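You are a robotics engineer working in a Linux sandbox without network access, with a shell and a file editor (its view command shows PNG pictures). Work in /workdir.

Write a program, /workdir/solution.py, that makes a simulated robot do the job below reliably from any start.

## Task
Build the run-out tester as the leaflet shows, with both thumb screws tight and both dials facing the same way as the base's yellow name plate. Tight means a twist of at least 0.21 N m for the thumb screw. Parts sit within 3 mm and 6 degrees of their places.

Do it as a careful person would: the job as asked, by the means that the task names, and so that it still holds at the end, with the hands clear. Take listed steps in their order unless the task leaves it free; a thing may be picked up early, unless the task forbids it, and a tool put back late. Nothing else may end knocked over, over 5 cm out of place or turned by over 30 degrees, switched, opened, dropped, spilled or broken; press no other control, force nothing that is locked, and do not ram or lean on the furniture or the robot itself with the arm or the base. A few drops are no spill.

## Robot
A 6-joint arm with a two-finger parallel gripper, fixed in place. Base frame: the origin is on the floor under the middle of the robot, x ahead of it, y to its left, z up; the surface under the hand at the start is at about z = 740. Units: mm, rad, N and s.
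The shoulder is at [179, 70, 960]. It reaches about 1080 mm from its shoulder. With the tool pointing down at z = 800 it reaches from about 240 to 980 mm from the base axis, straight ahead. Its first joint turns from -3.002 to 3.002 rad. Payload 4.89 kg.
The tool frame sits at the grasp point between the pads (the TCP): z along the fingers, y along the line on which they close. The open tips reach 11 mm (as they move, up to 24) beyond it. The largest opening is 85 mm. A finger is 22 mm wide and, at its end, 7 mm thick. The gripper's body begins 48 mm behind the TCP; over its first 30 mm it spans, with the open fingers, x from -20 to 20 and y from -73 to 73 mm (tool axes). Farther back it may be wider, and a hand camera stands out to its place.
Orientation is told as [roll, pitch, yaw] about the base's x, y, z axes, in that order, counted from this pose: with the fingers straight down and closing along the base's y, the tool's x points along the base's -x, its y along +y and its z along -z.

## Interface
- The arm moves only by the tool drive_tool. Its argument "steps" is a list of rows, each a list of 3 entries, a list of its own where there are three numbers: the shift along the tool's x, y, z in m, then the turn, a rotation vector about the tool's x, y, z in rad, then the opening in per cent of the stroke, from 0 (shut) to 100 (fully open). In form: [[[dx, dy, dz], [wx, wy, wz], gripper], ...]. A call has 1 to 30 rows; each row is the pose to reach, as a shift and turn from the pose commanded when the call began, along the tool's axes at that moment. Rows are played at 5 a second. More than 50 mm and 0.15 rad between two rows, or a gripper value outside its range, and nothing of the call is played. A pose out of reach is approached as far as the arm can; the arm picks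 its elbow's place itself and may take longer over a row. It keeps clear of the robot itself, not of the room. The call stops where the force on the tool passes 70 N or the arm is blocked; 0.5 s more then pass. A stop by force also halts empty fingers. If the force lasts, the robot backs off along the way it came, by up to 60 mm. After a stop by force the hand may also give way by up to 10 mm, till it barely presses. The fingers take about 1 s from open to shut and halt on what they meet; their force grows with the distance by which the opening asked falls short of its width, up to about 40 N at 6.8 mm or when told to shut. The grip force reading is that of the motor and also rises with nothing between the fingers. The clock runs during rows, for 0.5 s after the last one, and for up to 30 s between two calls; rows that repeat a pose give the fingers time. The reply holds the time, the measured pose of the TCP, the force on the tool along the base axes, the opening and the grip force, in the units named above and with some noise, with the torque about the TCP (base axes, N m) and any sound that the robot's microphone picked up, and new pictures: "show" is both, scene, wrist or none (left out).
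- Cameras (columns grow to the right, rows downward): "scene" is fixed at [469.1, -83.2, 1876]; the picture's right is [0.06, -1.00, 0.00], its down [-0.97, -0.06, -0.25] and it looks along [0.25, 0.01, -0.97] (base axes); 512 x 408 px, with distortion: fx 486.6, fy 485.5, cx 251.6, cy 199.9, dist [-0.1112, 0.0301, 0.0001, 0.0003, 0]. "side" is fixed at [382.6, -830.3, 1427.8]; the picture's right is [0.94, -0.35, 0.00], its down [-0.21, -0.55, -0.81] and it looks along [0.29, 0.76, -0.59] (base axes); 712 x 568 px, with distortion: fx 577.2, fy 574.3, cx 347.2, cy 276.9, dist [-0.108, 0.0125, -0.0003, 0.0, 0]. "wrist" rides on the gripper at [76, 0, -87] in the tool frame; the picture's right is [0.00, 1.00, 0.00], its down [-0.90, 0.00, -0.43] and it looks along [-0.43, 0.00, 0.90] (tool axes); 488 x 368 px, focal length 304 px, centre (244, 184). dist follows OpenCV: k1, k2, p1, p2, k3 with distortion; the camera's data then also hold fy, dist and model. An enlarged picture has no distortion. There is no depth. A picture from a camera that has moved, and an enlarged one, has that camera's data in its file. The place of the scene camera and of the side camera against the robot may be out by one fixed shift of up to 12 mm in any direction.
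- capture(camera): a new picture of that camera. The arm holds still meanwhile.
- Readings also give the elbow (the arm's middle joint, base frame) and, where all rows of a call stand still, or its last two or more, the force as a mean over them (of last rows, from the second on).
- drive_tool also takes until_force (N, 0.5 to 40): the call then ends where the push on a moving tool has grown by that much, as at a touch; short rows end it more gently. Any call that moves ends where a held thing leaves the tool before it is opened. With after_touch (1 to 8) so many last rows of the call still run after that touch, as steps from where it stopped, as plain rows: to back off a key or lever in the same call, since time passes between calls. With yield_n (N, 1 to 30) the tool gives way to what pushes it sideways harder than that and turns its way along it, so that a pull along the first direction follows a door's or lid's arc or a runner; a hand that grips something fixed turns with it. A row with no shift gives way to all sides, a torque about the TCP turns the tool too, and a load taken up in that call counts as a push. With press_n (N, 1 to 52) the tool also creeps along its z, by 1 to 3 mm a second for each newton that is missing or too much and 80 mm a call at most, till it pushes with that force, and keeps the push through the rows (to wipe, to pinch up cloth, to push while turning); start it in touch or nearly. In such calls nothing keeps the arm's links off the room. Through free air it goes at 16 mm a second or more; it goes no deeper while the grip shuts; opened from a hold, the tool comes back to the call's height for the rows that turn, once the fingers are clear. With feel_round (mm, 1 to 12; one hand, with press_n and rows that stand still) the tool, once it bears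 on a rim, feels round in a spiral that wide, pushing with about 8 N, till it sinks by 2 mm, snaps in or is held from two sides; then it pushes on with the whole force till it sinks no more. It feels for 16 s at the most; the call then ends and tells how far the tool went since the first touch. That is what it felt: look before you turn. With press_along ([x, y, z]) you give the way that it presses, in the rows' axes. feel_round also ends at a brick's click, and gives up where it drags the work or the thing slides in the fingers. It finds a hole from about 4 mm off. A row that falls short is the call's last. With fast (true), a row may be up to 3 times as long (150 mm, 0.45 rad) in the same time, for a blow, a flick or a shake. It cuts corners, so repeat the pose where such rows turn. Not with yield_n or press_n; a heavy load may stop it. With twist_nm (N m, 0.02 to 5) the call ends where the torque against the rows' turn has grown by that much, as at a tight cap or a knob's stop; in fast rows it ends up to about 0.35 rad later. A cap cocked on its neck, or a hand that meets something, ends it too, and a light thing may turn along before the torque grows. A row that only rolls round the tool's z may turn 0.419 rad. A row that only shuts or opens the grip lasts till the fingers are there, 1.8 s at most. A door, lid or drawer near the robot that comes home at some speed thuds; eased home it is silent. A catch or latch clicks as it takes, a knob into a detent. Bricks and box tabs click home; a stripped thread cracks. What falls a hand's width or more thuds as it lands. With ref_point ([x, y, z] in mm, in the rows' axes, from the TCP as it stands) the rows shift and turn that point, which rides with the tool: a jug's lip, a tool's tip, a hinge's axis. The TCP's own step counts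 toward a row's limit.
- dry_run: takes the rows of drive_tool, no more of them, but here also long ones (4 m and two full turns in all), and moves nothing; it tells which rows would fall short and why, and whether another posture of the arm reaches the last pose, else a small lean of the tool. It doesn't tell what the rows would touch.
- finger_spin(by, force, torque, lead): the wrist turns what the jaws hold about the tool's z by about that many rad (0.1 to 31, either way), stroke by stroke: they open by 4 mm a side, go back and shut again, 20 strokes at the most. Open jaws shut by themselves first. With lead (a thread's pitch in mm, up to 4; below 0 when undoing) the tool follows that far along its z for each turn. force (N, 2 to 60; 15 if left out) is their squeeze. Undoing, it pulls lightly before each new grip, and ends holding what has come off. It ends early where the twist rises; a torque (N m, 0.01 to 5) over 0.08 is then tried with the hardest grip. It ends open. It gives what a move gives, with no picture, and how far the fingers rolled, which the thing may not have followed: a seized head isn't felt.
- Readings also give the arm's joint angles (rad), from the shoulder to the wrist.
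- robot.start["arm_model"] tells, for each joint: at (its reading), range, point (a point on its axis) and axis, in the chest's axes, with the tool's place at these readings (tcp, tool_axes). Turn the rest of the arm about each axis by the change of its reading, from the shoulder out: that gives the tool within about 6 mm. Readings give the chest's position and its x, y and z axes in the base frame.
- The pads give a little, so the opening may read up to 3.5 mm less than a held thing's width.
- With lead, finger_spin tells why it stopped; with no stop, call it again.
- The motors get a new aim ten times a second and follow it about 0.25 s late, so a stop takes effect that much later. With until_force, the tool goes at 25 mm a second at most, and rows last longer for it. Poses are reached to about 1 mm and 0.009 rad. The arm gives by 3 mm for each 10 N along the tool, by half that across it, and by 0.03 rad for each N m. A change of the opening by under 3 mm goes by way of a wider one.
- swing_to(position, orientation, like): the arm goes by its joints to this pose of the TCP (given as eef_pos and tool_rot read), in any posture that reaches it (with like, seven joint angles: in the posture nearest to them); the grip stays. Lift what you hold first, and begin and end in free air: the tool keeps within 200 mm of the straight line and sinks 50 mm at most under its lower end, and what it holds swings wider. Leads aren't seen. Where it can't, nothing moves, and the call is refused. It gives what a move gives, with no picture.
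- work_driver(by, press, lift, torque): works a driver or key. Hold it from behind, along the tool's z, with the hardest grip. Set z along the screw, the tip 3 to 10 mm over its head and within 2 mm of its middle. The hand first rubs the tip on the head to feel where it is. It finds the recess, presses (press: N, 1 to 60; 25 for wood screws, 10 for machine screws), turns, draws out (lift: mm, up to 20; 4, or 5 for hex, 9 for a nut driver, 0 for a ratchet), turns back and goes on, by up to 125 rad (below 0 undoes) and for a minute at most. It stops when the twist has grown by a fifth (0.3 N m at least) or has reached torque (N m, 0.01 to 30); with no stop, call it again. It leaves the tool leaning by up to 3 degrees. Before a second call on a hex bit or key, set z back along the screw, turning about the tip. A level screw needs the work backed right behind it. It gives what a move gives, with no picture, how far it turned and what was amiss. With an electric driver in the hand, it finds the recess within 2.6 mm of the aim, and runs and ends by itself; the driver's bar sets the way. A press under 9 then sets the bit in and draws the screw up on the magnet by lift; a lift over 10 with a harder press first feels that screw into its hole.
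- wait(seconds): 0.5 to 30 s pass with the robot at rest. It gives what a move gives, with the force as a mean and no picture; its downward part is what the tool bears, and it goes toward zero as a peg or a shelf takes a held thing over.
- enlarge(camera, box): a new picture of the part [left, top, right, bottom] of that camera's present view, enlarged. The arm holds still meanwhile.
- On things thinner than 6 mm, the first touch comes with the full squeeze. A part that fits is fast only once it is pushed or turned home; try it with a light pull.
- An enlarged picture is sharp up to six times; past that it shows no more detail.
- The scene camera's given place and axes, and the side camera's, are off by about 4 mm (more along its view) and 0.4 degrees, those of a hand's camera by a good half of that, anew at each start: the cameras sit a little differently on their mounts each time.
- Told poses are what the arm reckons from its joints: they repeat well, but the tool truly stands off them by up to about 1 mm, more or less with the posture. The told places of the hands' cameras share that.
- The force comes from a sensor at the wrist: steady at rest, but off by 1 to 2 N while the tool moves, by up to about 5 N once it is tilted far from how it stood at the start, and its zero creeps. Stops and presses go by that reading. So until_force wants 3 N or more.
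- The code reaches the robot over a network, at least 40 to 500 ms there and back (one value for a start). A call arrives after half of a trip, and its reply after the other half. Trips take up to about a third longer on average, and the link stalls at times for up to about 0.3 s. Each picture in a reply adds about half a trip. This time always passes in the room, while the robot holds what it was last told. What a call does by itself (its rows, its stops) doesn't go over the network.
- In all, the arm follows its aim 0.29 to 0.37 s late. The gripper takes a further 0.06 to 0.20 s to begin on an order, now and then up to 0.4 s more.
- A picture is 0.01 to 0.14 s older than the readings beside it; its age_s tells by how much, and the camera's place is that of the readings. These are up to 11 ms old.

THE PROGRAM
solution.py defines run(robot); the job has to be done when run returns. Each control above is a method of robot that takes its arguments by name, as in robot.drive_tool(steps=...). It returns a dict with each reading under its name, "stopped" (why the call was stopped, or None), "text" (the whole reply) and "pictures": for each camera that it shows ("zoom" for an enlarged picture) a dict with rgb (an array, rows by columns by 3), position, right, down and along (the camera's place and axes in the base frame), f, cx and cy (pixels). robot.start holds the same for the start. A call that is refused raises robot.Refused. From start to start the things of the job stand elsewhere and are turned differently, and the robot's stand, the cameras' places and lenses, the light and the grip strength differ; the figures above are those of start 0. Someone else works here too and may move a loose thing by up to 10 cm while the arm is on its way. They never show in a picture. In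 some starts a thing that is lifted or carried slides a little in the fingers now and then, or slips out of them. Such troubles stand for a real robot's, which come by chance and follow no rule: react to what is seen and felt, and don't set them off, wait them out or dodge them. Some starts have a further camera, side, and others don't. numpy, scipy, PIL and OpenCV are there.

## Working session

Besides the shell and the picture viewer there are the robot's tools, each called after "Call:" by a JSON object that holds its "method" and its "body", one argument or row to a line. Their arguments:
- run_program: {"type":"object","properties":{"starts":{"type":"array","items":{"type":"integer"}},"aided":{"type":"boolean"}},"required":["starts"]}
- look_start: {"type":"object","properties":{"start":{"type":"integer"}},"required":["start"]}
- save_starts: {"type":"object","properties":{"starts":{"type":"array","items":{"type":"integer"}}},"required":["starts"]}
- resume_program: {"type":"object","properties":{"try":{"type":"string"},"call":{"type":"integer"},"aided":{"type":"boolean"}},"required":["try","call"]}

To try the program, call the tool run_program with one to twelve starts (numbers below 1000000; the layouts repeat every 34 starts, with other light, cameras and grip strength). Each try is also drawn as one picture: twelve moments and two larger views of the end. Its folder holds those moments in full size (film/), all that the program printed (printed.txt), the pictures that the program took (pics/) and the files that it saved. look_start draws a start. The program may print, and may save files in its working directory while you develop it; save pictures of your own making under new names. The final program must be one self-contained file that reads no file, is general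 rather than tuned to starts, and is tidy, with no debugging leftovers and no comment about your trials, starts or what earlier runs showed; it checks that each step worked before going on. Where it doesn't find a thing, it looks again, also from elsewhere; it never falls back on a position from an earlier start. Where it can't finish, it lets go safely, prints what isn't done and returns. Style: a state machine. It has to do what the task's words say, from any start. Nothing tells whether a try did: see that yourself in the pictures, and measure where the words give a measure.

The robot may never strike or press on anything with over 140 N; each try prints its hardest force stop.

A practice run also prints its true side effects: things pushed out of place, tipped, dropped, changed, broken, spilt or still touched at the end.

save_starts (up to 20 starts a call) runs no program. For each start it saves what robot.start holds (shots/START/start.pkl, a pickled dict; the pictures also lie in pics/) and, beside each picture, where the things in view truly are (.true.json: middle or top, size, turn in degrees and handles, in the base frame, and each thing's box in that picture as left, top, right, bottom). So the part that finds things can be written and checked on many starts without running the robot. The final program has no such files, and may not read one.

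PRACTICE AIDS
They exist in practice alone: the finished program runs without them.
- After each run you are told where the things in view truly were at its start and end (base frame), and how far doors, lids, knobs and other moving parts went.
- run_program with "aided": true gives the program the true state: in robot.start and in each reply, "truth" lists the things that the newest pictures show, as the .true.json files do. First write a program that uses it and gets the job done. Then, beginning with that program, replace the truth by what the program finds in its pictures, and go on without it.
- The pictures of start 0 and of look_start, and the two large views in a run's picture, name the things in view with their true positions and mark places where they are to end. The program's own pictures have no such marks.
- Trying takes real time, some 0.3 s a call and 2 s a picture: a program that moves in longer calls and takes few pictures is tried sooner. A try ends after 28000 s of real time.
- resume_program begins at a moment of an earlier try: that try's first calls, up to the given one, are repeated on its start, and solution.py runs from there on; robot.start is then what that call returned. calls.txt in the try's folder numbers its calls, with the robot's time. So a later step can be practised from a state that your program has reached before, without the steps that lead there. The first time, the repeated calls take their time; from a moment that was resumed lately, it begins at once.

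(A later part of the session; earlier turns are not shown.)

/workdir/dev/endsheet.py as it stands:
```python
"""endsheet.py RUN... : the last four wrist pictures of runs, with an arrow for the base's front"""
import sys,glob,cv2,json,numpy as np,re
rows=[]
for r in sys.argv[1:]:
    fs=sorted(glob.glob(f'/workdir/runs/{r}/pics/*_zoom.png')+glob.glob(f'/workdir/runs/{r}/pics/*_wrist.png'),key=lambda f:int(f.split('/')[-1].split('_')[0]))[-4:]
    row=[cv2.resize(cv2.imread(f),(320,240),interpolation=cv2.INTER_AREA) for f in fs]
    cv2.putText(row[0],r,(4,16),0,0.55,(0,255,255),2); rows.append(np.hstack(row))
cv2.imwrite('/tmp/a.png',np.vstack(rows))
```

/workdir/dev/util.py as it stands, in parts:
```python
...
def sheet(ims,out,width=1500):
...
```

Call:
{"method": "run_program", "body": {
  "starts": [34,35,37,38,39,41,70]
}}

```text
start 34: the program ran to its end; ended at 1835 s after 530 calls; force stops 0; side effects: none; picture: runs/025_start34/film.png
truly, at the start (base frame, mm): tester base middle [748.0, 15.0, 753.0], turned -90.0 degrees; steel dowel middle [776.0, 317.0, 756.0], turned -162.0 degrees; steel dowel middle [800.0, 194.0, 756.0], turned 164.0 degrees; steel dowel middle [940.0, 373.0, 756.0], turned 96.0 degrees; steel dowel middle [678.0, -19.0, 756.0], turned -100.0 degrees; brass end stop middle [664.0, 77.0, 769.0], turned -165.0 degrees; vee block middle [659.0, 274.0, 757.0], turned 157.0 degrees; vee block middle [728.0, 300.0, 757.0], turned -175.0 degrees; test bar middle [884.0, 96.0, 746.0], turned 79.0 degrees; bridge pillar middle [648.0, -104.0, 776.0], turned -114.0 degrees; bridge pillar middle [969.0, -278.0, 776.0], turned -151.0 degrees; tester bridge middle [918.0, 15.0, 746.0], turned -90.0 degrees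; clamp collar middle [525.0, -189.0, 746.0], turned -108.0 degrees; clamp collar middle [598.0, -221.0, 746.0], turned 40.0 degrees; brass stem bush middle [720.0, -236.0, 750.0], turned -70.0 degrees; brass stem bush middle [993.0, -389.0, 750.0], turned -60.0 degrees
truly, at the end (base frame, mm): tester base middle [748.0, 15.0, 753.0], turned -90.0 degrees; steel dowel middle [768.0, 81.0, 769.0], turned -171.0 degrees; steel dowel middle [728.0, -51.0, 769.0], turned 83.0 degrees; steel dowel middle [728.0, 81.0, 769.0], turned 85.0 degrees; steel dowel middle [768.0, -51.0, 769.0], turned -110.0 degrees; brass end stop middle [748.0, 112.0, 782.0], turned 115.0 degrees; vee block middle [748.0, 81.0, 784.0], turned 90.0 degrees; vee block middle [748.0, -51.0, 784.0], turned 90.0 degrees; test bar middle [748.0, 14.0, 799.0], turned 90.0 degrees; bridge pillar middle [748.0, 147.0, 797.0], turned -44.0 degrees; bridge pillar middle [748.0, -117.0, 797.0], turned -148.0 degrees; tester bridge middle [748.0, 15.0, 833.0], turned -90.0 degrees; clamp collar middle [748.0, -117.0, 841.0], turned -161.0 degrees; clamp collar middle [748.0, 147.0, 841.0], turned 165.0 degrees; brass stem bush middle [749.0, 53.0, 838.0], turned -96.0 degrees; brass stem bush middle [749.0, -23.0, 838.0], turned -138.0 degrees
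test bar: the bridge is in the way
dial: it has to be pushed clear
The run-out tester is built.

start 35: the program ran to its end; ended at 1633 s after 506 calls; force stops 0; side effects: none; picture: runs/025_start35/film.png
truly, at the start (base frame, mm): tester base middle [748.0, -85.0, 753.0], turned -90.0 degrees; steel dowel middle [750.0, 117.0, 756.0], turned -82.0 degrees; steel dowel middle [757.0, 253.0, 756.0], turned -78.0 degrees; steel dowel middle [947.0, 235.0, 756.0], turned 14.0 degrees; steel dowel middle [615.0, 151.0, 756.0], turned 152.0 degrees; brass end stop middle [752.0, 302.0, 769.0], turned 144.0 degrees; vee block middle [501.0, 156.0, 757.0], turned -129.0 degrees; vee block middle [897.0, 384.0, 757.0], turned -8.0 degrees; test bar middle [678.0, -381.0, 746.0], turned -177.0 degrees; bridge pillar middle [623.0, -111.0, 776.0], turned -138.0 degrees; bridge pillar middle [574.0, -297.0, 776.0], turned -48.0 degrees; tester bridge middle [915.0, -99.0, 746.0], turned -91.0 degrees; clamp collar middle [849.0, -192.0, 746.0], turned 58.0 degrees; clamp collar middle [977.0, -452.0, 746.0], turned -12.0 degrees; brass stem bush middle [695.0, -455.0, 750.0], turned -112.0 degrees; brass stem bush middle [812.0, -632.0, 750.0], turned -55.0 degrees
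truly, at the end (base frame, mm): tester base middle [748.0, -85.0, 753.0], turned -90.0 degrees; steel dowel middle [768.0, -19.0, 769.0], turned -91.0 degrees; steel dowel middle [768.0, -151.0, 769.0], turned -147.0 degrees; steel dowel middle [728.0, -151.0, 769.0], turned 6.0 degrees; steel dowel middle [728.0, -19.0, 769.0], turned 141.0 degrees; brass end stop middle [748.0, 12.0, 782.0], turned 44.0 degrees; vee block middle [748.0, -19.0, 784.0], turned -90.0 degrees; vee block middle [749.0, -152.0, 784.0], turned -90.0 degrees; test bar middle [749.0, -85.0, 799.0], turned 90.0 degrees; bridge pillar middle [747.0, 47.0, 797.0], turned -168.0 degrees; bridge pillar middle [748.0, -217.0, 797.0], turned -38.0 degrees; tester bridge middle [748.0, -85.0, 833.0], turned -90.0 degrees; clamp collar middle [748.0, 47.0, 841.0], turned 20.0 degrees; clamp collar middle [748.0, -217.0, 841.0], turned 101.0 degrees; brass stem bush middle [748.0, -47.0, 838.0], turned -123.0 degrees; brass stem bush middle [748.0, -123.0, 838.0], turned -94.0 degrees
bridge: the dial is in the way
bridge: the grip failed
The run-out tester is built.

start 37: the program ran to its end; ended at 4015 s after 955 calls; force stops 0; side effects: none; picture: runs/025_start37/film.png
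truly, at the start (base frame, mm): tester base middle [695.0, 59.0, 753.0], turned -89.0 degrees; steel dowel middle [883.0, 342.0, 756.0], turned 27.0 degrees; steel dowel middle [832.0, 245.0, 756.0], turned 165.0 degrees; steel dowel middle [804.0, 260.0, 756.0], turned 134.0 degrees; steel dowel middle [716.0, 393.0, 756.0], turned 42.0 degrees; brass end stop middle [700.0, 486.0, 769.0], turned -55.0 degrees; vee block middle [548.0, 219.0, 757.0], turned -12.0 degrees; vee block middle [784.0, 190.0, 757.0], turned -170.0 degrees; test bar middle [501.0, -9.0, 746.0], turned 116.0 degrees; bridge pillar middle [764.0, -202.0, 776.0], turned -114.0 degrees; bridge pillar middle [598.0, 163.0, 776.0], turned -100.0 degrees; tester bridge middle [868.0, 65.0, 746.0], turned -90.0 degrees; clamp collar middle [815.0, -453.0, 746.0], turned -26.0 degrees; clamp collar middle [692.0, -288.0, 746.0], turned 149.0 degrees; brass stem bush middle [602.0, -433.0, 750.0], turned 94.0 degrees; brass stem bush middle [587.0, -376.0, 750.0], turned 146.0 degrees
truly, at the end (base frame, mm): tester base middle [695.0, 59.0, 753.0], turned -89.0 degrees; steel dowel middle [716.0, -7.0, 769.0], turned 7.0 degrees; steel dowel middle [715.0, 125.0, 769.0], turned -134.0 degrees; steel dowel middle [676.0, -8.0, 769.0], turned -117.0 degrees; steel dowel middle [675.0, 125.0, 769.0], turned 23.0 degrees; brass end stop middle [695.0, 156.0, 782.0], turned 5.0 degrees; vee block middle [696.0, -7.0, 784.0], turned -89.0 degrees; vee block middle [695.0, 125.0, 784.0], turned -89.0 degrees; test bar middle [696.0, 59.0, 799.0], turned 91.0 degrees; bridge pillar middle [697.0, -73.0, 797.0], turned -103.0 degrees; bridge pillar middle [695.0, 191.0, 797.0], turned -51.0 degrees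; tester bridge middle [696.0, 59.0, 833.0], turned -89.0 degrees; clamp collar middle [697.0, -73.0, 841.0], turned -80.0 degrees; clamp collar middle [694.0, 190.0, 841.0], turned -102.0 degrees; brass stem bush middle [697.0, 21.0, 838.0], turned 88.0 degrees; brass stem bush middle [696.0, 97.0, 838.0], turned 145.0 degrees
dowel: it slipped out
dowel: it slipped out
dial: the fingers met something
dial: it slipped out
dial: there is no way to grip it
dial: there is no way to grip it
dial: there is no way to grip it
dial: there is no way to grip it
dial: there is no way to grip it
dial: there is no way to grip it
dial: there is no way to grip it
dial: there is no way to grip it
Stopped: there is no way to grip it. Not done: dial.

start 38: the program ran to its end; ended at 1997 s after 605 calls; force stops 0; side effects: none; picture: runs/025_start38/film.png
truly, at the start (base frame, mm): tester base middle [636.0, -99.0, 753.0], turned -88.0 degrees; steel dowel middle [838.0, 229.0, 756.0], turned 102.0 degrees; steel dowel middle [519.0, 106.0, 756.0], turned 13.0 degrees; steel dowel middle [736.0, 73.0, 756.0], turned 98.0 degrees; steel dowel middle [619.0, 148.0, 756.0], turned -145.0 degrees; brass end stop middle [544.0, 42.0, 769.0], turned 58.0 degrees; vee block middle [497.0, 201.0, 757.0], turned 127.0 degrees; vee block middle [618.0, 201.0, 757.0], turned -132.0 degrees; test bar middle [793.0, -74.0, 758.0], turned 87.0 degrees; bridge pillar middle [497.0, -80.0, 776.0], turned -172.0 degrees; bridge pillar middle [703.0, -327.0, 776.0], turned 96.0 degrees; tester bridge middle [807.0, -81.0, 746.0], turned -91.0 degrees; clamp collar middle [617.0, -506.0, 746.0], turned -68.0 degrees; clamp collar middle [736.0, -235.0, 746.0],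 turned 112.0 degrees; brass stem bush middle [641.0, -337.0, 750.0], turned 131.0 degrees; brass stem bush middle [432.0, -131.0, 750.0], turned 40.0 degrees
truly, at the end (base frame, mm): tester base middle [636.0, -99.0, 753.0], turned -88.0 degrees; steel dowel middle [618.0, -165.0, 769.0], turned 64.0 degrees; steel dowel middle [614.0, -34.0, 769.0], turned -7.0 degrees; steel dowel middle [654.0, -33.0, 769.0], turned 80.0 degrees; steel dowel middle [658.0, -164.0, 769.0], turned 159.0 degrees; brass end stop middle [633.0, -3.0, 782.0], turned -22.0 degrees; vee block middle [638.0, -165.0, 784.0], turned 92.0 degrees; vee block middle [634.0, -33.0, 784.0], turned -88.0 degrees; test bar middle [636.0, -100.0, 799.0], turned 92.0 degrees; bridge pillar middle [632.0, 33.0, 797.0], turned 170.0 degrees; bridge pillar middle [640.0, -231.0, 797.0], turned 98.0 degrees; tester bridge middle [637.0, -100.0, 833.0], turned -88.0 degrees; clamp collar middle [641.0, -231.0, 841.0], turned -104.0 degrees; clamp collar middle [633.0, 32.0, 841.0], turned 74.0 degrees; brass stem bush middle [638.0, -137.0, 838.0], turned 120.0 degrees; brass stem bush middle [636.0, -61.0, 838.0], turned 28.0 degrees
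dowel: it slipped out
vee block: it slipped out
test bar: it slipped out
The run-out tester is built.

start 39: the program ran to its end; ended at 1787 s after 524 calls; force stops 0; side effects: none; picture: runs/025_start39/film.png
truly, at the start (base frame, mm): tester base middle [703.0, -119.0, 753.0], turned -88.0 degrees; steel dowel middle [902.0, 124.0, 756.0], turned 32.0 degrees; steel dowel middle [780.0, 302.0, 756.0], turned -95.0 degrees; steel dowel middle [615.0, -60.0, 756.0], turned -76.0 degrees; steel dowel middle [634.0, 134.0, 756.0], turned -158.0 degrees; brass end stop middle [923.0, 203.0, 769.0], turned 19.0 degrees; vee block middle [459.0, 10.0, 757.0], turned -72.0 degrees; vee block middle [713.0, 290.0, 757.0], turned -170.0 degrees; test bar middle [831.0, -188.0, 746.0], turned -81.0 degrees; bridge pillar middle [569.0, -413.0, 776.0], turned -102.0 degrees; bridge pillar middle [740.0, -344.0, 776.0], turned -103.0 degrees; tester bridge middle [870.0, -149.0, 746.0], turned -89.0 degrees; clamp collar middle [658.0, -325.0, 747.0], turned -98.0 degrees; clamp collar middle [677.0, -574.0, 746.0], turned -129.0 degrees; brass stem bush middle [623.0, -540.0, 750.0], turned -71.0 degrees; brass stem bush middle [715.0, -454.0, 750.0], turned -89.0 degrees
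truly, at the end (base frame, mm): tester base middle [703.0, -119.0, 753.0], turned -88.0 degrees; steel dowel middle [724.0, -184.0, 769.0], turned 4.0 degrees; steel dowel middle [684.0, -185.0, 769.0], turned -133.0 degrees; steel dowel middle [721.0, -52.0, 769.0], turned -76.0 degrees; steel dowel middle [681.0, -53.0, 769.0], turned -176.0 degrees; brass end stop middle [700.0, -21.0, 782.0], turned -69.0 degrees; vee block middle [700.0, -52.0, 784.0], turned -88.0 degrees; vee block middle [704.0, -184.0, 784.0], turned 92.0 degrees; test bar middle [702.0, -119.0, 799.0], turned -88.0 degrees; bridge pillar middle [699.0, 13.0, 797.0], turned -96.0 degrees; bridge pillar middle [707.0, -251.0, 797.0], turned -102.0 degrees; tester bridge middle [703.0, -119.0, 833.0], turned -88.0 degrees; clamp collar middle [707.0, -251.0, 841.0], turned 176.0 degrees; clamp collar middle [699.0, 13.0, 841.0], turned -163.0 degrees; brass stem bush middle [705.0, -157.0, 838.0], turned -63.0 degrees; brass stem bush middle [702.0, -81.0, 838.0], turned -94.0 degrees
test bar: the bridge is in the way
collar: the dial is in the way
The run-out tester is built.

start 41: the program ran to its end; ended at 1679 s after 529 calls; force stops 0; side effects: none; picture: runs/025_start41/film.png
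truly, at the start (base frame, mm): tester base middle [690.0, 7.0, 753.0], turned -90.0 degrees; steel dowel middle [693.0, 206.0, 756.0], turned 13.0 degrees; steel dowel middle [681.0, 260.0, 756.0], turned -118.0 degrees; steel dowel middle [632.0, 196.0, 756.0], turned -76.0 degrees; steel dowel middle [755.0, 304.0, 756.0], turned 113.0 degrees; brass end stop middle [843.0, 62.0, 769.0], turned 81.0 degrees; vee block middle [553.0, -74.0, 757.0], turned 130.0 degrees; vee block middle [537.0, 69.0, 757.0], turned 154.0 degrees; test bar middle [791.0, 8.0, 760.0], turned -83.0 degrees; bridge pillar middle [630.0, -194.0, 776.0], turned 64.0 degrees; bridge pillar middle [480.0, -8.0, 776.0], turned -40.0 degrees; tester bridge middle [879.0, 9.0, 746.0], turned -87.0 degrees; clamp collar middle [944.0, -387.0, 746.0], turned -16.0 degrees; clamp collar middle [495.0, -400.0, 746.0], turned -129.0 degrees; brass stem bush middle [709.0, -278.0, 750.0], turned -40.0 degrees; brass stem bush middle [718.0, -197.0, 750.0], turned -19.0 degrees
truly, at the end (base frame, mm): tester base middle [690.0, 7.0, 753.0], turned -90.0 degrees; steel dowel middle [671.0, 74.0, 769.0], turned 3.0 degrees; steel dowel middle [710.0, -59.0, 769.0], turned -154.0 degrees; steel dowel middle [711.0, 73.0, 769.0], turned -57.0 degrees; steel dowel middle [670.0, -58.0, 769.0], turned 85.0 degrees; brass end stop middle [692.0, 104.0, 782.0], turned -2.0 degrees; vee block middle [691.0, 73.0, 784.0], turned 90.0 degrees; vee block middle [691.0, -59.0, 784.0], turned 90.0 degrees; test bar middle [691.0, 7.0, 799.0], turned -90.0 degrees; bridge pillar middle [692.0, 139.0, 797.0], turned 144.0 degrees; bridge pillar middle [689.0, -125.0, 797.0], turned -41.0 degrees; tester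 bridge middle [691.0, 7.0, 833.0], turned -90.0 degrees; clamp collar middle [692.0, 140.0, 841.0], turned 94.0 degrees; clamp collar middle [690.0, -125.0, 841.0], turned -167.0 degrees; brass stem bush middle [691.0, -31.0, 838.0], turned -52.0 degrees; brass stem bush middle [691.0, 45.0, 838.0], turned -38.0 degrees
bush: it has moved
bush: it is not where it was
The run-out tester is built.

start 70: the program ran to its end; ended at 1870 s after 534 calls; force stops 0; side effects: none; picture: runs/025_start70/film.png
truly, at the start (base frame, mm): tester base middle [600.0, -55.0, 753.0], turned -142.0 degrees; steel dowel middle [736.0, 281.0, 756.0], turned 126.0 degrees; steel dowel middle [848.0, 133.0, 756.0], turned -105.0 degrees; steel dowel middle [733.0, 187.0, 756.0], turned -168.0 degrees; steel dowel middle [931.0, 253.0, 756.0], turned 112.0 degrees; brass end stop middle [841.0, 65.0, 755.0], turned 121.0 degrees; vee block middle [944.0, 297.0, 757.0], turned 87.0 degrees; vee block middle [702.0, 394.0, 757.0], turned 1.0 degrees; test bar middle [914.0, -87.0, 746.0], turned 86.0 degrees; bridge pillar middle [507.0, -240.0, 776.0], turned 147.0 degrees; bridge pillar middle [632.0, -397.0, 776.0], turned -103.0 degrees; tester bridge middle [868.0, -35.0, 746.0], turned -90.0 degrees; clamp collar middle [776.0, -539.0, 746.0], turned -77.0 degrees; clamp collar middle [741.0, -417.0, 746.0], turned -32.0 degrees; brass stem bush middle [757.0, -469.0, 750.0], turned 59.0 degrees; brass stem bush middle [746.0, -235.0, 750.0], turned -116.0 degrees
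truly, at the end (base frame, mm): tester base middle [600.0, -55.0, 753.0], turned -142.0 degrees; steel dowel middle [535.0, -79.0, 769.0], turned 104.0 degrees; steel dowel middle [560.0, -111.0, 769.0], turned -128.0 degrees; steel dowel middle [640.0, 1.0, 769.0], turned 179.0 degrees; steel dowel middle [665.0, -30.0, 769.0], turned 12.0 degrees; brass end stop middle [677.0, 4.0, 782.0], turned 23.0 degrees; vee block middle [548.0, -94.0, 784.0], turned 37.0 degrees; vee block middle [653.0, -14.0, 784.0], turned -143.0 degrees; test bar middle [599.0, -55.0, 799.0], turned -143.0 degrees; bridge pillar middle [705.0, 26.0, 797.0], turned -169.0 degrees; bridge pillar middle [496.0, -135.0, 797.0], turned -90.0 degrees; tester bridge middle [600.0, -54.0, 833.0], turned 38.0 degrees; clamp collar middle [495.0, -135.0, 841.0], turned 31.0 degrees; clamp collar middle [705.0, 26.0, 841.0], turned 49.0 degrees; brass stem bush middle [571.0, -78.0, 838.0], turned 76.0 degrees; brass stem bush middle [631.0, -32.0, 838.0], turned -78.0 degrees
test bar: it has to be pushed clear
test bar: it has to be pushed clear
test bar: the bridge is in the way
test bar: it has to be pushed clear
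test bar: it has to be pushed clear
thumb screw: it has to be pushed clear
The run-out tester is built.
```

```bash
cd /workdir; for k in 34 35 37 38 39 41 70; do echo $k $(stat -c %y runs/025_start$k/printed.txt | cut -c12-19) $(ls runs/025_start$k/pics/*.png | wc -l); done; cd dev; python3 endsheet.py 025_start34 025_start35 025_start38 025_start39 025_start41 025_start70; tail -5 ../runs/025_start37/calls.txt
```

```text
34 03:33:15 153
35 03:25:41 150
37 04:57:39 473
38 03:35:03 234
39 03:32:16 156
41 03:27:02 173
70 03:31:45 146
951 3982.2 s drive_tool
952 3982.6 s enlarge
953 3986.9 s drive_tool
954 3987.3 s enlarge
955 4015.0 s drive_tool
```

View /workdir/runs/025_start37/film.png

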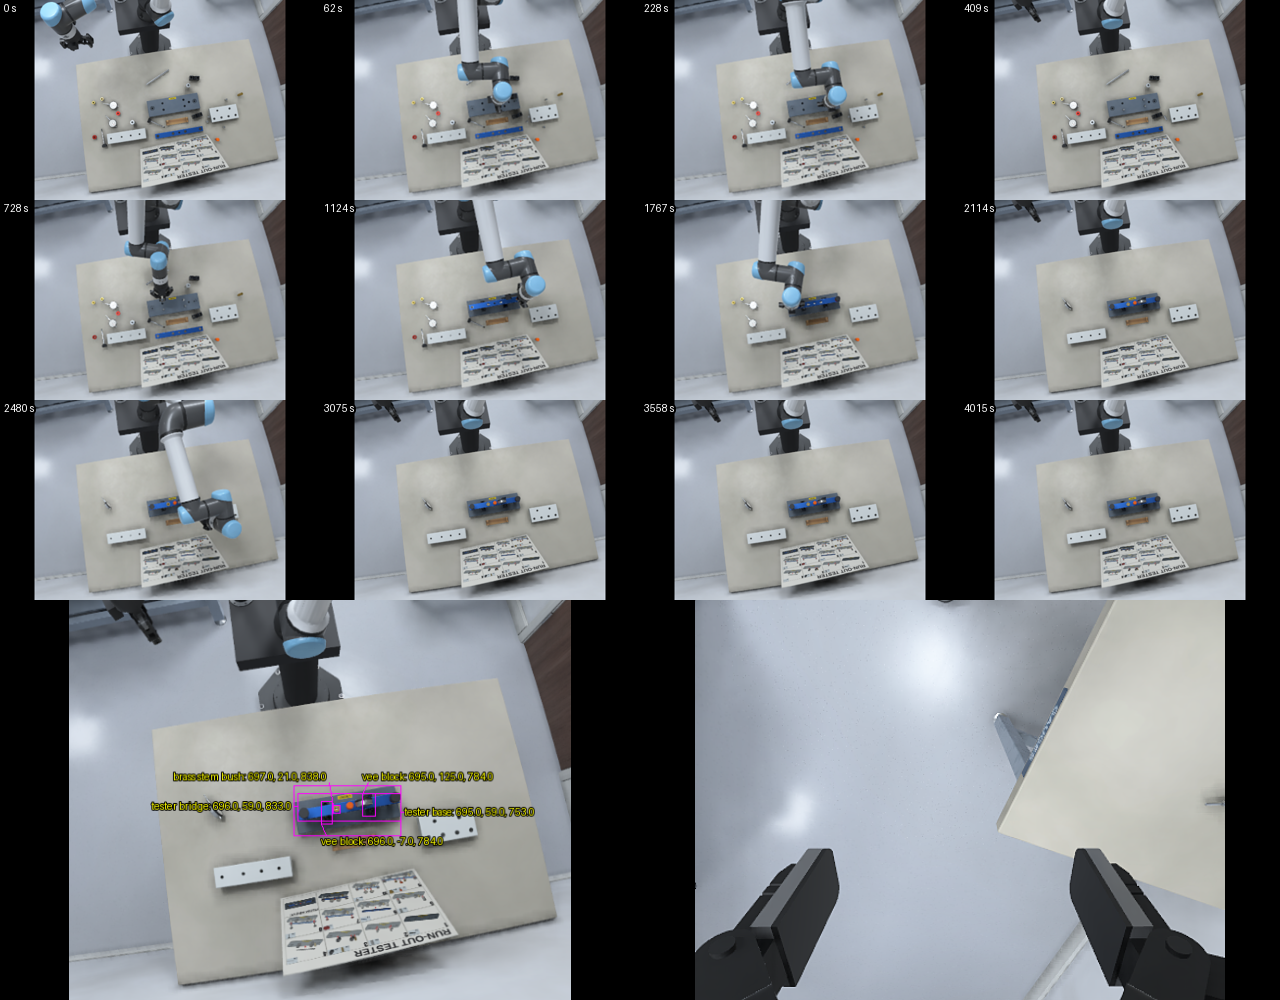

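View /tmp/a.png

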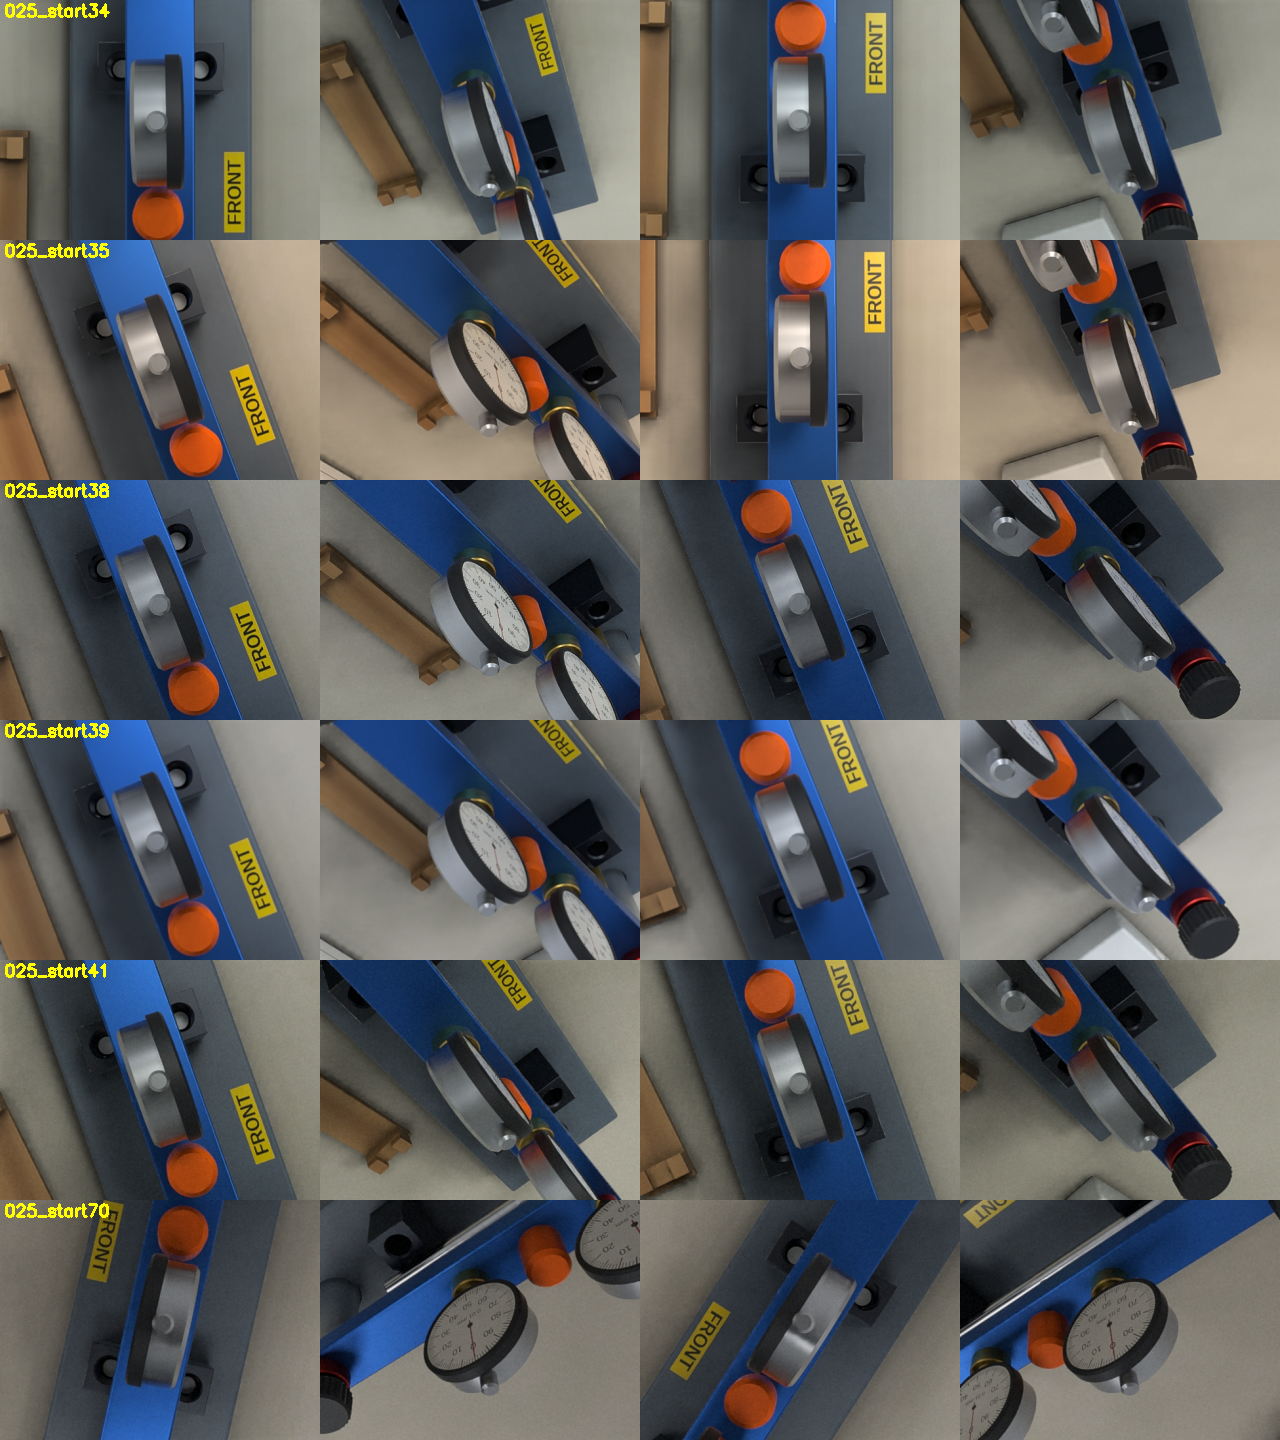

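```bash
cd /workdir; awk '$2>1700 && $2<2480' runs/025_start37/calls.txt | awk '{printf "%s:%d:%s ", $1,$2,substr($4,1,3)}'; echo; ls runs/025_start37/pics/*.png | sed -n '185,260p' | xargs -n1 basename | tr '\n' ' '; cat dev/show.py; cat dev/t39.py; grep -n "RESTS" -A14 src/b_shapes.py | head -60
```

```text
480:1730:fin 481:1767:fin 482:1770:dri 483:1777:dri 484:1777:enl 485:1791:dri 486:1794:dri 487:1794:enl 488:1796:dri 489:1799:dri 490:1801:dri 491:1804:dri 492:1808:dri 493:1808:cap 494:1811:dri 495:1812:enl 496:1814:dri 497:1819:dri 498:1821:dri 499:1823:dri 500:1825:dri 501:1828:dri 502:1829:enl 503:1835:dri 504:1835:enl 505:1845:dri 506:1845:enl 507:1847:dri 508:1850:dri 509:1851:dri 510:1854:dri 511:1860:dri 512:1860:cap 513:1863:dri 514:1864:enl 515:1866:dri 516:1869:dri 517:1872:dri 518:1873:dri 519:1875:dri 520:1878:dri 521:1878:enl 522:1884:dri 523:1884:enl 524:1894:dri 525:1894:enl 526:1896:dri 527:1899:dri 528:1900:dri 529:1903:dri 530:1909:dri 531:1910:cap 532:1913:dri 533:1913:enl 534:1915:dri 535:1918:dri 536:1921:dri 537:1922:dri 538:1924:dri 539:1927:dri 540:1928:enl 541:1932:dri 542:1933:enl 543:1940:dri 544:1940:enl 545:1962:dri 546:1962:enl 547:1964:dri 548:1967:dri 549:1970:dri 550:1973:dri 551:1973:enl 552:1980:dri 553:1981:enl 554:2001:dri 555:2002:enl 556:2003:dri 557:2006:dri 558:2009:dri 559:2012:dri 560:2018:dri 561:2019:cap 562:2021:dri 563:2022:enl 564:2024:dri 565:2027:dri 566:2032:dri 567:2034:dri 568:2036:dri 569:2038:dri 570:2041:dri 571:2047:dri 572:2048:enl 573:2052:dri 574:2052:enl 575:2061:dri 576:2061:enl 577:2067:dri 578:2068:enl 579:2092:dri 580:2094:dri 581:2095:enl 582:2096:dri 583:2099:dri 584:2102:dri 585:2105:dri 586:2109:dri 587:2113:dri 588:2114:cap 589:2114:enl 590:2115:enl 591:2115:enl 592:2116:enl 593:2116:enl 594:2117:enl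 595:2117:enl 596:2118:enl 597:2119:enl 598:2119:enl 599:2120:enl 600:2120:enl 601:2121:enl 602:2121:enl 603:2122:enl 604:2122:enl 605:2123:enl 606:2123:enl 607:2124:enl 608:2125:enl 609:2148:dri 610:2148:cap 611:2153:dri 612:2154:enl 613:2159:dri 614:2159:enl 615:2191:dri 616:2192:enl 617:2197:dri 618:2197:enl 619:2231:dri 620:2232:enl 621:2237:dri 622:2237:enl 623:2272:dri 624:2272:cap 625:2277:dri 626:2277:enl 627:2282:dri 628:2282:enl 629:2316:dri 630:2316:enl 631:2321:dri 632:2321:enl 633:2355:dri 634:2355:cap 635:2355:enl 636:2356:enl 637:2357:enl 638:2357:enl 639:2358:enl 640:2358:enl 641:2359:enl 642:2359:enl 643:2360:enl 644:2360:enl 645:2361:enl 646:2361:enl 647:2362:enl 648:2363:enl 649:2363:enl 650:2364:enl 651:2364:enl 652:2365:enl 653:2365:enl 654:2366:enl 655:2390:dri 656:2390:cap 657:2395:dri 658:2396:enl 659:2401:dri 660:2402:enl 661:2434:dri 662:2434:enl 663:2440:dri 664:2441:enl 665:2475:dri 666:2475:enl 
510_zoom.png 519_zoom.png 521_zoom.png 530_zoom.png 533_zoom.png 539_wrist.png 541_zoom.png 548_zoom.png 550_zoom.png 552_zoom.png 559_wrist.png 561_zoom.png 568_zoom.png 570_zoom.png 572_zoom.png 578_wrist.png 580_zoom.png 587_zoom.png 589_zoom.png 591_zoom.png 594_zoom.png 599_zoom.png 601_zoom.png 603_zoom.png 609_wrist.png 611_zoom.png 620_zoom.png 622_zoom.png 624_zoom.png 627_zoom.png 630_zoom.png 637_scene.png 638_zoom.png 639_zoom.png 640_zoom.png 641_zoom.png 642_zoom.png 643_zoom.png 644_zoom.png 645_zoom.png 646_zoom.png 647_zoom.png 648_zoom.png 649_zoom.png 650_zoom.png 651_zoom.png 652_zoom.png 653_zoom.png 654_zoom.png 655_zoom.png 656_zoom.png 657_zoom.png 659_wrist.png 661_zoom.png 663_zoom.png 665_zoom.png 667_zoom.png 670_zoom.png 672_zoom.png 674_wrist.png 676_zoom.png 678_zoom.png 680_zoom.png 682_zoom.png 685_scene.png 686_zoom.png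 687_zoom.png 688_zoom.png 689_zoom.png 690_zoom.png 691_zoom.png 692_zoom.png 693_zoom.png 694_zoom.png 695_zoom.png 696_zoom.png """show.py run tag... : saved views with the last fit drawn on them"""
from util import *
SH={s.name:s for s in [*STOCK,LEAFLET]}
def view(run,tag):
    d=pickle.load(open(f'/workdir/runs/{run}/views/{tag}.pkl','rb')); rgb=cv2.imread(f'/workdir/runs/{run}/views/{tag}.png')[...,::-1].copy()
    v=View(rgb,d['T'],d['f'],d['centre'])
    if d.get('scene'):
        v.rgb=rgb.astype(np.float32)
        if d['error'] is not None: v.T=d['error']@v.T
    else: v.screens=[(hand_shape(round(d['width']+1.5*(d['opening']<d['width']-3))),d['tool'])]
    v.d=d; v.things=[Thing(SH[n],T,b) for n,T,b,_ in d.get('things',[])]; v.part=next((t for t,x in zip(v.things,d.get('things',[])) if x[3]),None)
    return v
def drawn(run,tag,plain=False):
    v=view(run,tag); im=np.clip(v.rgb,0,255).astype(np.uint8); best={}
    im=(255*(im/255.)**0.75).astype(np.uint8)
    for name,T,score,views,who in pickle.load(open(f'/workdir/runs/{run}/fits.pkl','rb')):
        for t,VT in views:
            if t==tag and (name not in best or score>best[name][0] or who not in('check','leaning')): best[name]=(score,T,VT)
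    for name,(score,T,VT) in ({} if plain else best).items():
        w=View(v.rgb,VT,v.f,v.centre,[(s,inv(v.T@inv(VT))@P) for s,P in v.screens] if gap(VT,v.T)[0]>50 else v.screens)
        p=Probe(w,SH[name],T,1)
        for (a,b),k in zip(p.uv,p.support(T)): cv2.circle(im,(int(a*8-4),int(b*8-4)),8,(0,255,0) if k>.4 else (255,0,255),-1,cv2.LINE_AA,3)
    cv2.putText(im,run[4:]+' '+tag+' '+' '.join('%.2f'%b[0] for b in best.values()),(3,14),0,.5,(255,255,0),1)
    return im
def world(run,tag,step=1):
    v=view(run,tag); im=(255*(np.clip(v.rgb,0,255)/255.)**0.7).astype(np.uint8)
    for t in v.things:
        T=v.d['tool']@v.d['in_hand'] if t is v.part and v.d['in_hand'] is not None else t.T
        p,_=v.outline(t.shape,T)
        for a,b in v.project(p[::step])[0]: cv2.circle(im,(int(a*8-4),int(b*8-4)),6,(255,0,0) if t is v.part else (0,255,0),-1,cv2.LINE_AA,3)
    cv2.putText(im,run[4:]+' '+tag,(3,14),0,.5,(255,255,0),1)
    return im
if __name__=='__main__':
    ims=[]
    for a in sys.argv[1:]:
        if '_start' in a: run=a
        elif a.endswith('w'): ims.append(world(run,'p%03d'%int(a[:-1]),2))
        else: ims.append(drawn(run,'p%03d'%int(a.strip('p')),a.endswith('p')))
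    sheet(ims,'/tmp/a.png',1480)
"""replay look states offline w/o truth: t39.py RUN... ; prints those whose result differs from the log"""
from plan0 import *
from show import view
import re, multiprocessing as mp
def cases(run):
    out=[];cur=None
    for l in open(f'/workdir/runs/{run}/log.txt'):
        if l.startswith('=='):
            if cur: cur.append(l.split()[1])
            cur=None
            if l.startswith('== look'): cur=[run,'%04d_look'%int(l.split('call')[1].split()[0]),[],[None]]; out.append(cur)
        elif cur and 'photo p' in l: cur[2].append(l.split()[1])
        elif cur and l.startswith('   fit look'): cur[3][0]=np.array(l.split(' at [')[1].strip('] \n').split(),float)
        elif cur and l.startswith('   likeliest'): cur[3][0]=np.array(l.split('[')[1].split(']')[0].split(),float)
    return [c for c in out if c[2] and len(c)==5]
def one(c):
    run,state,tags,(was,),then=c; j=offline(run,state); j.misses=[]; j.phantoms=[]; j.obstacles=lambda:[]; todo=list(tags); p=j.part; t0=time.time()
    j.look_from=lambda *a:bool(todo); j.arm.photo=lambda *a:view(run,todo.pop(0)); j.setback=lambda *a:None
    j.look_again_for=lambda o:j.survey
    nxt=j.look()
    bad=nxt.__name__!=then or was is None or norm(p.middle-was)>1
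    return '%s %s %s %-11s %s was %s z %s %s(was %s) %.0fs'%(run,state,tags,p.shape.name,p.middle,was,p.T[:3,2],nxt.__name__,then,time.time()-t0),bad
if __name__=='__main__':
    cs=[c for r in sys.argv[1:] if 'start' in r for c in cases(r)]
    R=mp.Pool(2).map(one,cs,1); print(len(R),'cases')
    for s,bad in R:
        if bad: print(s)
```

```bash
cd /workdir/dev; python3 - <<'E'
from util import *
ims=[]
for n in ['624_zoom','627_zoom','630_zoom','659_wrist','661_zoom','663_zoom','665_zoom','667_zoom','670_zoom','672_zoom','674_wrist','676_zoom']:
    im=cv2.imread(f'/workdir/runs/025_start37/pics/{n}.png')[...,::-1].copy(); cv2.putText(im,n,(3,14),0,.5,(255,255,0),1); ims.append(im)
sheet(ims,'/tmp/a.png',1480)
E
cat ../runs/025_start37/pics/661_zoom.json; cd ..; grep -n "RESTS" src/*.py; grep -n "^DIAL" -A8 src/b_shapes.py; grep -n "^RESTS" -B12 -A14 src/*.py | cut -d- -f3- | cut -c1-190
```

```text
{"position": [833.7, 201.8, 966.7], "right": [0.942, -0.1022, -0.3197], "down": [0.0994, -0.8249, 0.5565], "along": [-0.3206, -0.556, -0.7669], "f": 533.0, "cx": 261.5, "cy": 154.2, "age_s": 0.111}src/d_survey.py:159:RESTS = {
src/d_survey.py:320:        rotations = [(kind, rot(a * DEG * EZ) @ R) for kind, (R, span, step, _) in enumerate(RESTS[shape])
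src/d_survey.py:354:            if (rank < 150 or RESTS[shape][kind][1] == 1) and likeness > max(guesses[0][0] - 0.35, -0.2):
src/d_survey.py:358:                rated.append((scores.max() - RESTS[shape][kind][3] - sunk, T, (kind, level), sunk))
src/d_survey.py:362:                fitted, handicap = fit(shape, T, [self.view], (3, 3, 0.01), (1e-4, 1e-4, 0.05), 2.0).T, RESTS[shape][rest[0]][3]
src/f_plan.py:334:        for T in staging_poses(room, table, shape, *RESTS[shape][kind][:2]):
src/g_job.py:538:        for R in [rest[0] for rest in RESTS[shape]] + swings:
162:DIAL_CENTRE = 70.0
163:DIAL_FACE = pose([0, 0, DIAL_CENTRE], rot(90 * DEG * EX))
164-LEAFLET_SHEET = turn(-60 * DEG * EY)
165-FLAT = [(0, 1), (0, 1)]
166-
167-BASE = Shape("tester base", "slate", [Block(
168-    (320, 100, BASE_TOP), [(x, y, 6.3, 1.0) for x, y in DOWEL_HOLES + [(STOP_X, 0)]]
169-    + [(x, 0, 13.3, 1.0) for x in (-PILLAR_X, PILLAR_X)], bevel=1.2, step=6.0)],
170-    np.vstack([ring([x, 0, BASE_TOP - SOCKET_DEPTH], 4.3, FLAT, 1.5) for x in (-PILLAR_X, PILLAR_X)]))
171-BRIDGE = Shape("bridge", "blue", [Block(
--
190:DIAL = Shape("dial", "pale", [
191-    Turned([(0, 0), (1, 0), (2, 1.2), (2, 20), (3.2, 20), (4, 20.8), (4, 42), (7, 42), (7, 48), (0, 48)]),
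192-    Turned([(0, -9), (22, -9), (23.5, -7.5), (23.5, 3), (25, 3), (25, 8), (24, 9), (0, 9)], DIAL_FACE),
193-    Turned([(0, 0), (3.5, 0), (3.5, 8), (2.5, 9), (0, 9)], pose([0, 0, DIAL_CENTRE + 23]))],
194-    placed(ring([0, 0, 9], 22.6, FLAT, 1.5), DIAL_FACE),
195-    painted=lambda p: (abs(p[:, 1]) > 8.9) & (np.hypot(p[:, 0], p[:, 2] - DIAL_CENTRE) < 21),
196-    trim=lambda p: (p[:, 1] < -3.5) & (abs(np.hypot(p[:, 0], p[:, 2] - DIAL_CENTRE) - 24.5) < 1))
197-
198-SCREW_RACK = Shape("screw rack", "white", [Block((230, 60, 52), [(x, 0, 4.3, 0.6) for x in (-80, -27, 27, 91)], step=5.0)],
        found.append(Fit(shifted(T, shifts[scores.argmax()]), scores.max(), 0))
    return sorted(found, key=lambda f: -f.score)[:count]


def lying(pitch):
    return rot((90 - pitch) * DEG * EY)


UPRIGHT, UPTURNED = np.eye(3), rot(np.pi * EX)

# The ways in which a thing comes to rest: its rotation, the turns about the vertical
# that differ, their step, and how much better than the usual way this one must fit.
src/d_survey.py:159:RESTS = {
    BASE: [(UPRIGHT, 360, 1.5, 0)], BRIDGE: [(UPRIGHT, 180, 1.5, 0)], CRADLE: [(UPRIGHT, 180, 3, 0)],
    SCREW_RACK: [(UPRIGHT, 360, 2, 0)], PIN_RACK: [(UPRIGHT, 360, 2, 0)],
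    VEE: [(UPRIGHT, 180, 6, 0), (lying(0), 360, 8, 0.05), (UPTURNED, 180, 8, 0.2), (rot(90 * DEG * EX), 360, 8, 0.1)],
    DOWEL: [(UPRIGHT, 1, 1, 0), (lying(0), 180, 8, 0)],
    BAR: [(lying(0), 180, 1.5, 0)],
    STOP: [(UPRIGHT, 1, 1, 0), (lying(0), 360, 6, 0), (UPTURNED, 1, 1, 0.1)],
    PILLAR: [(UPRIGHT, 1, 1, 0), (lying(0), 360, 5, 0), (UPTURNED, 1, 1, 0.1)],
    COLLAR: [(UPRIGHT, 1, 1, 0), (lying(0), 360, 12, 0.03), (UPTURNED, 1, 1, 0.05)],
    BUSH: [(UPRIGHT, 1, 1, 0), (lying(0), 360, 12, 0.03), (lying(16), 360, 12, 0.03), (UPTURNED, 1, 1, 0.05)],
    PIN: [(UPRIGHT, 1, 1, 0), (lying(8), 360, 6, 0), (lying(0), 360, 6, 0), (UPTURNED, 1, 1, 0.05)],
    SCREW: [(lying(6), 360, 3, 0), (UPTURNED, 1, 1, 0.1)],
    DIAL: [(rot(-90 * DEG * EX), 360, 3, 0), (rot(90 * DEG * EX), 360, 3, 0.03)],
}
```

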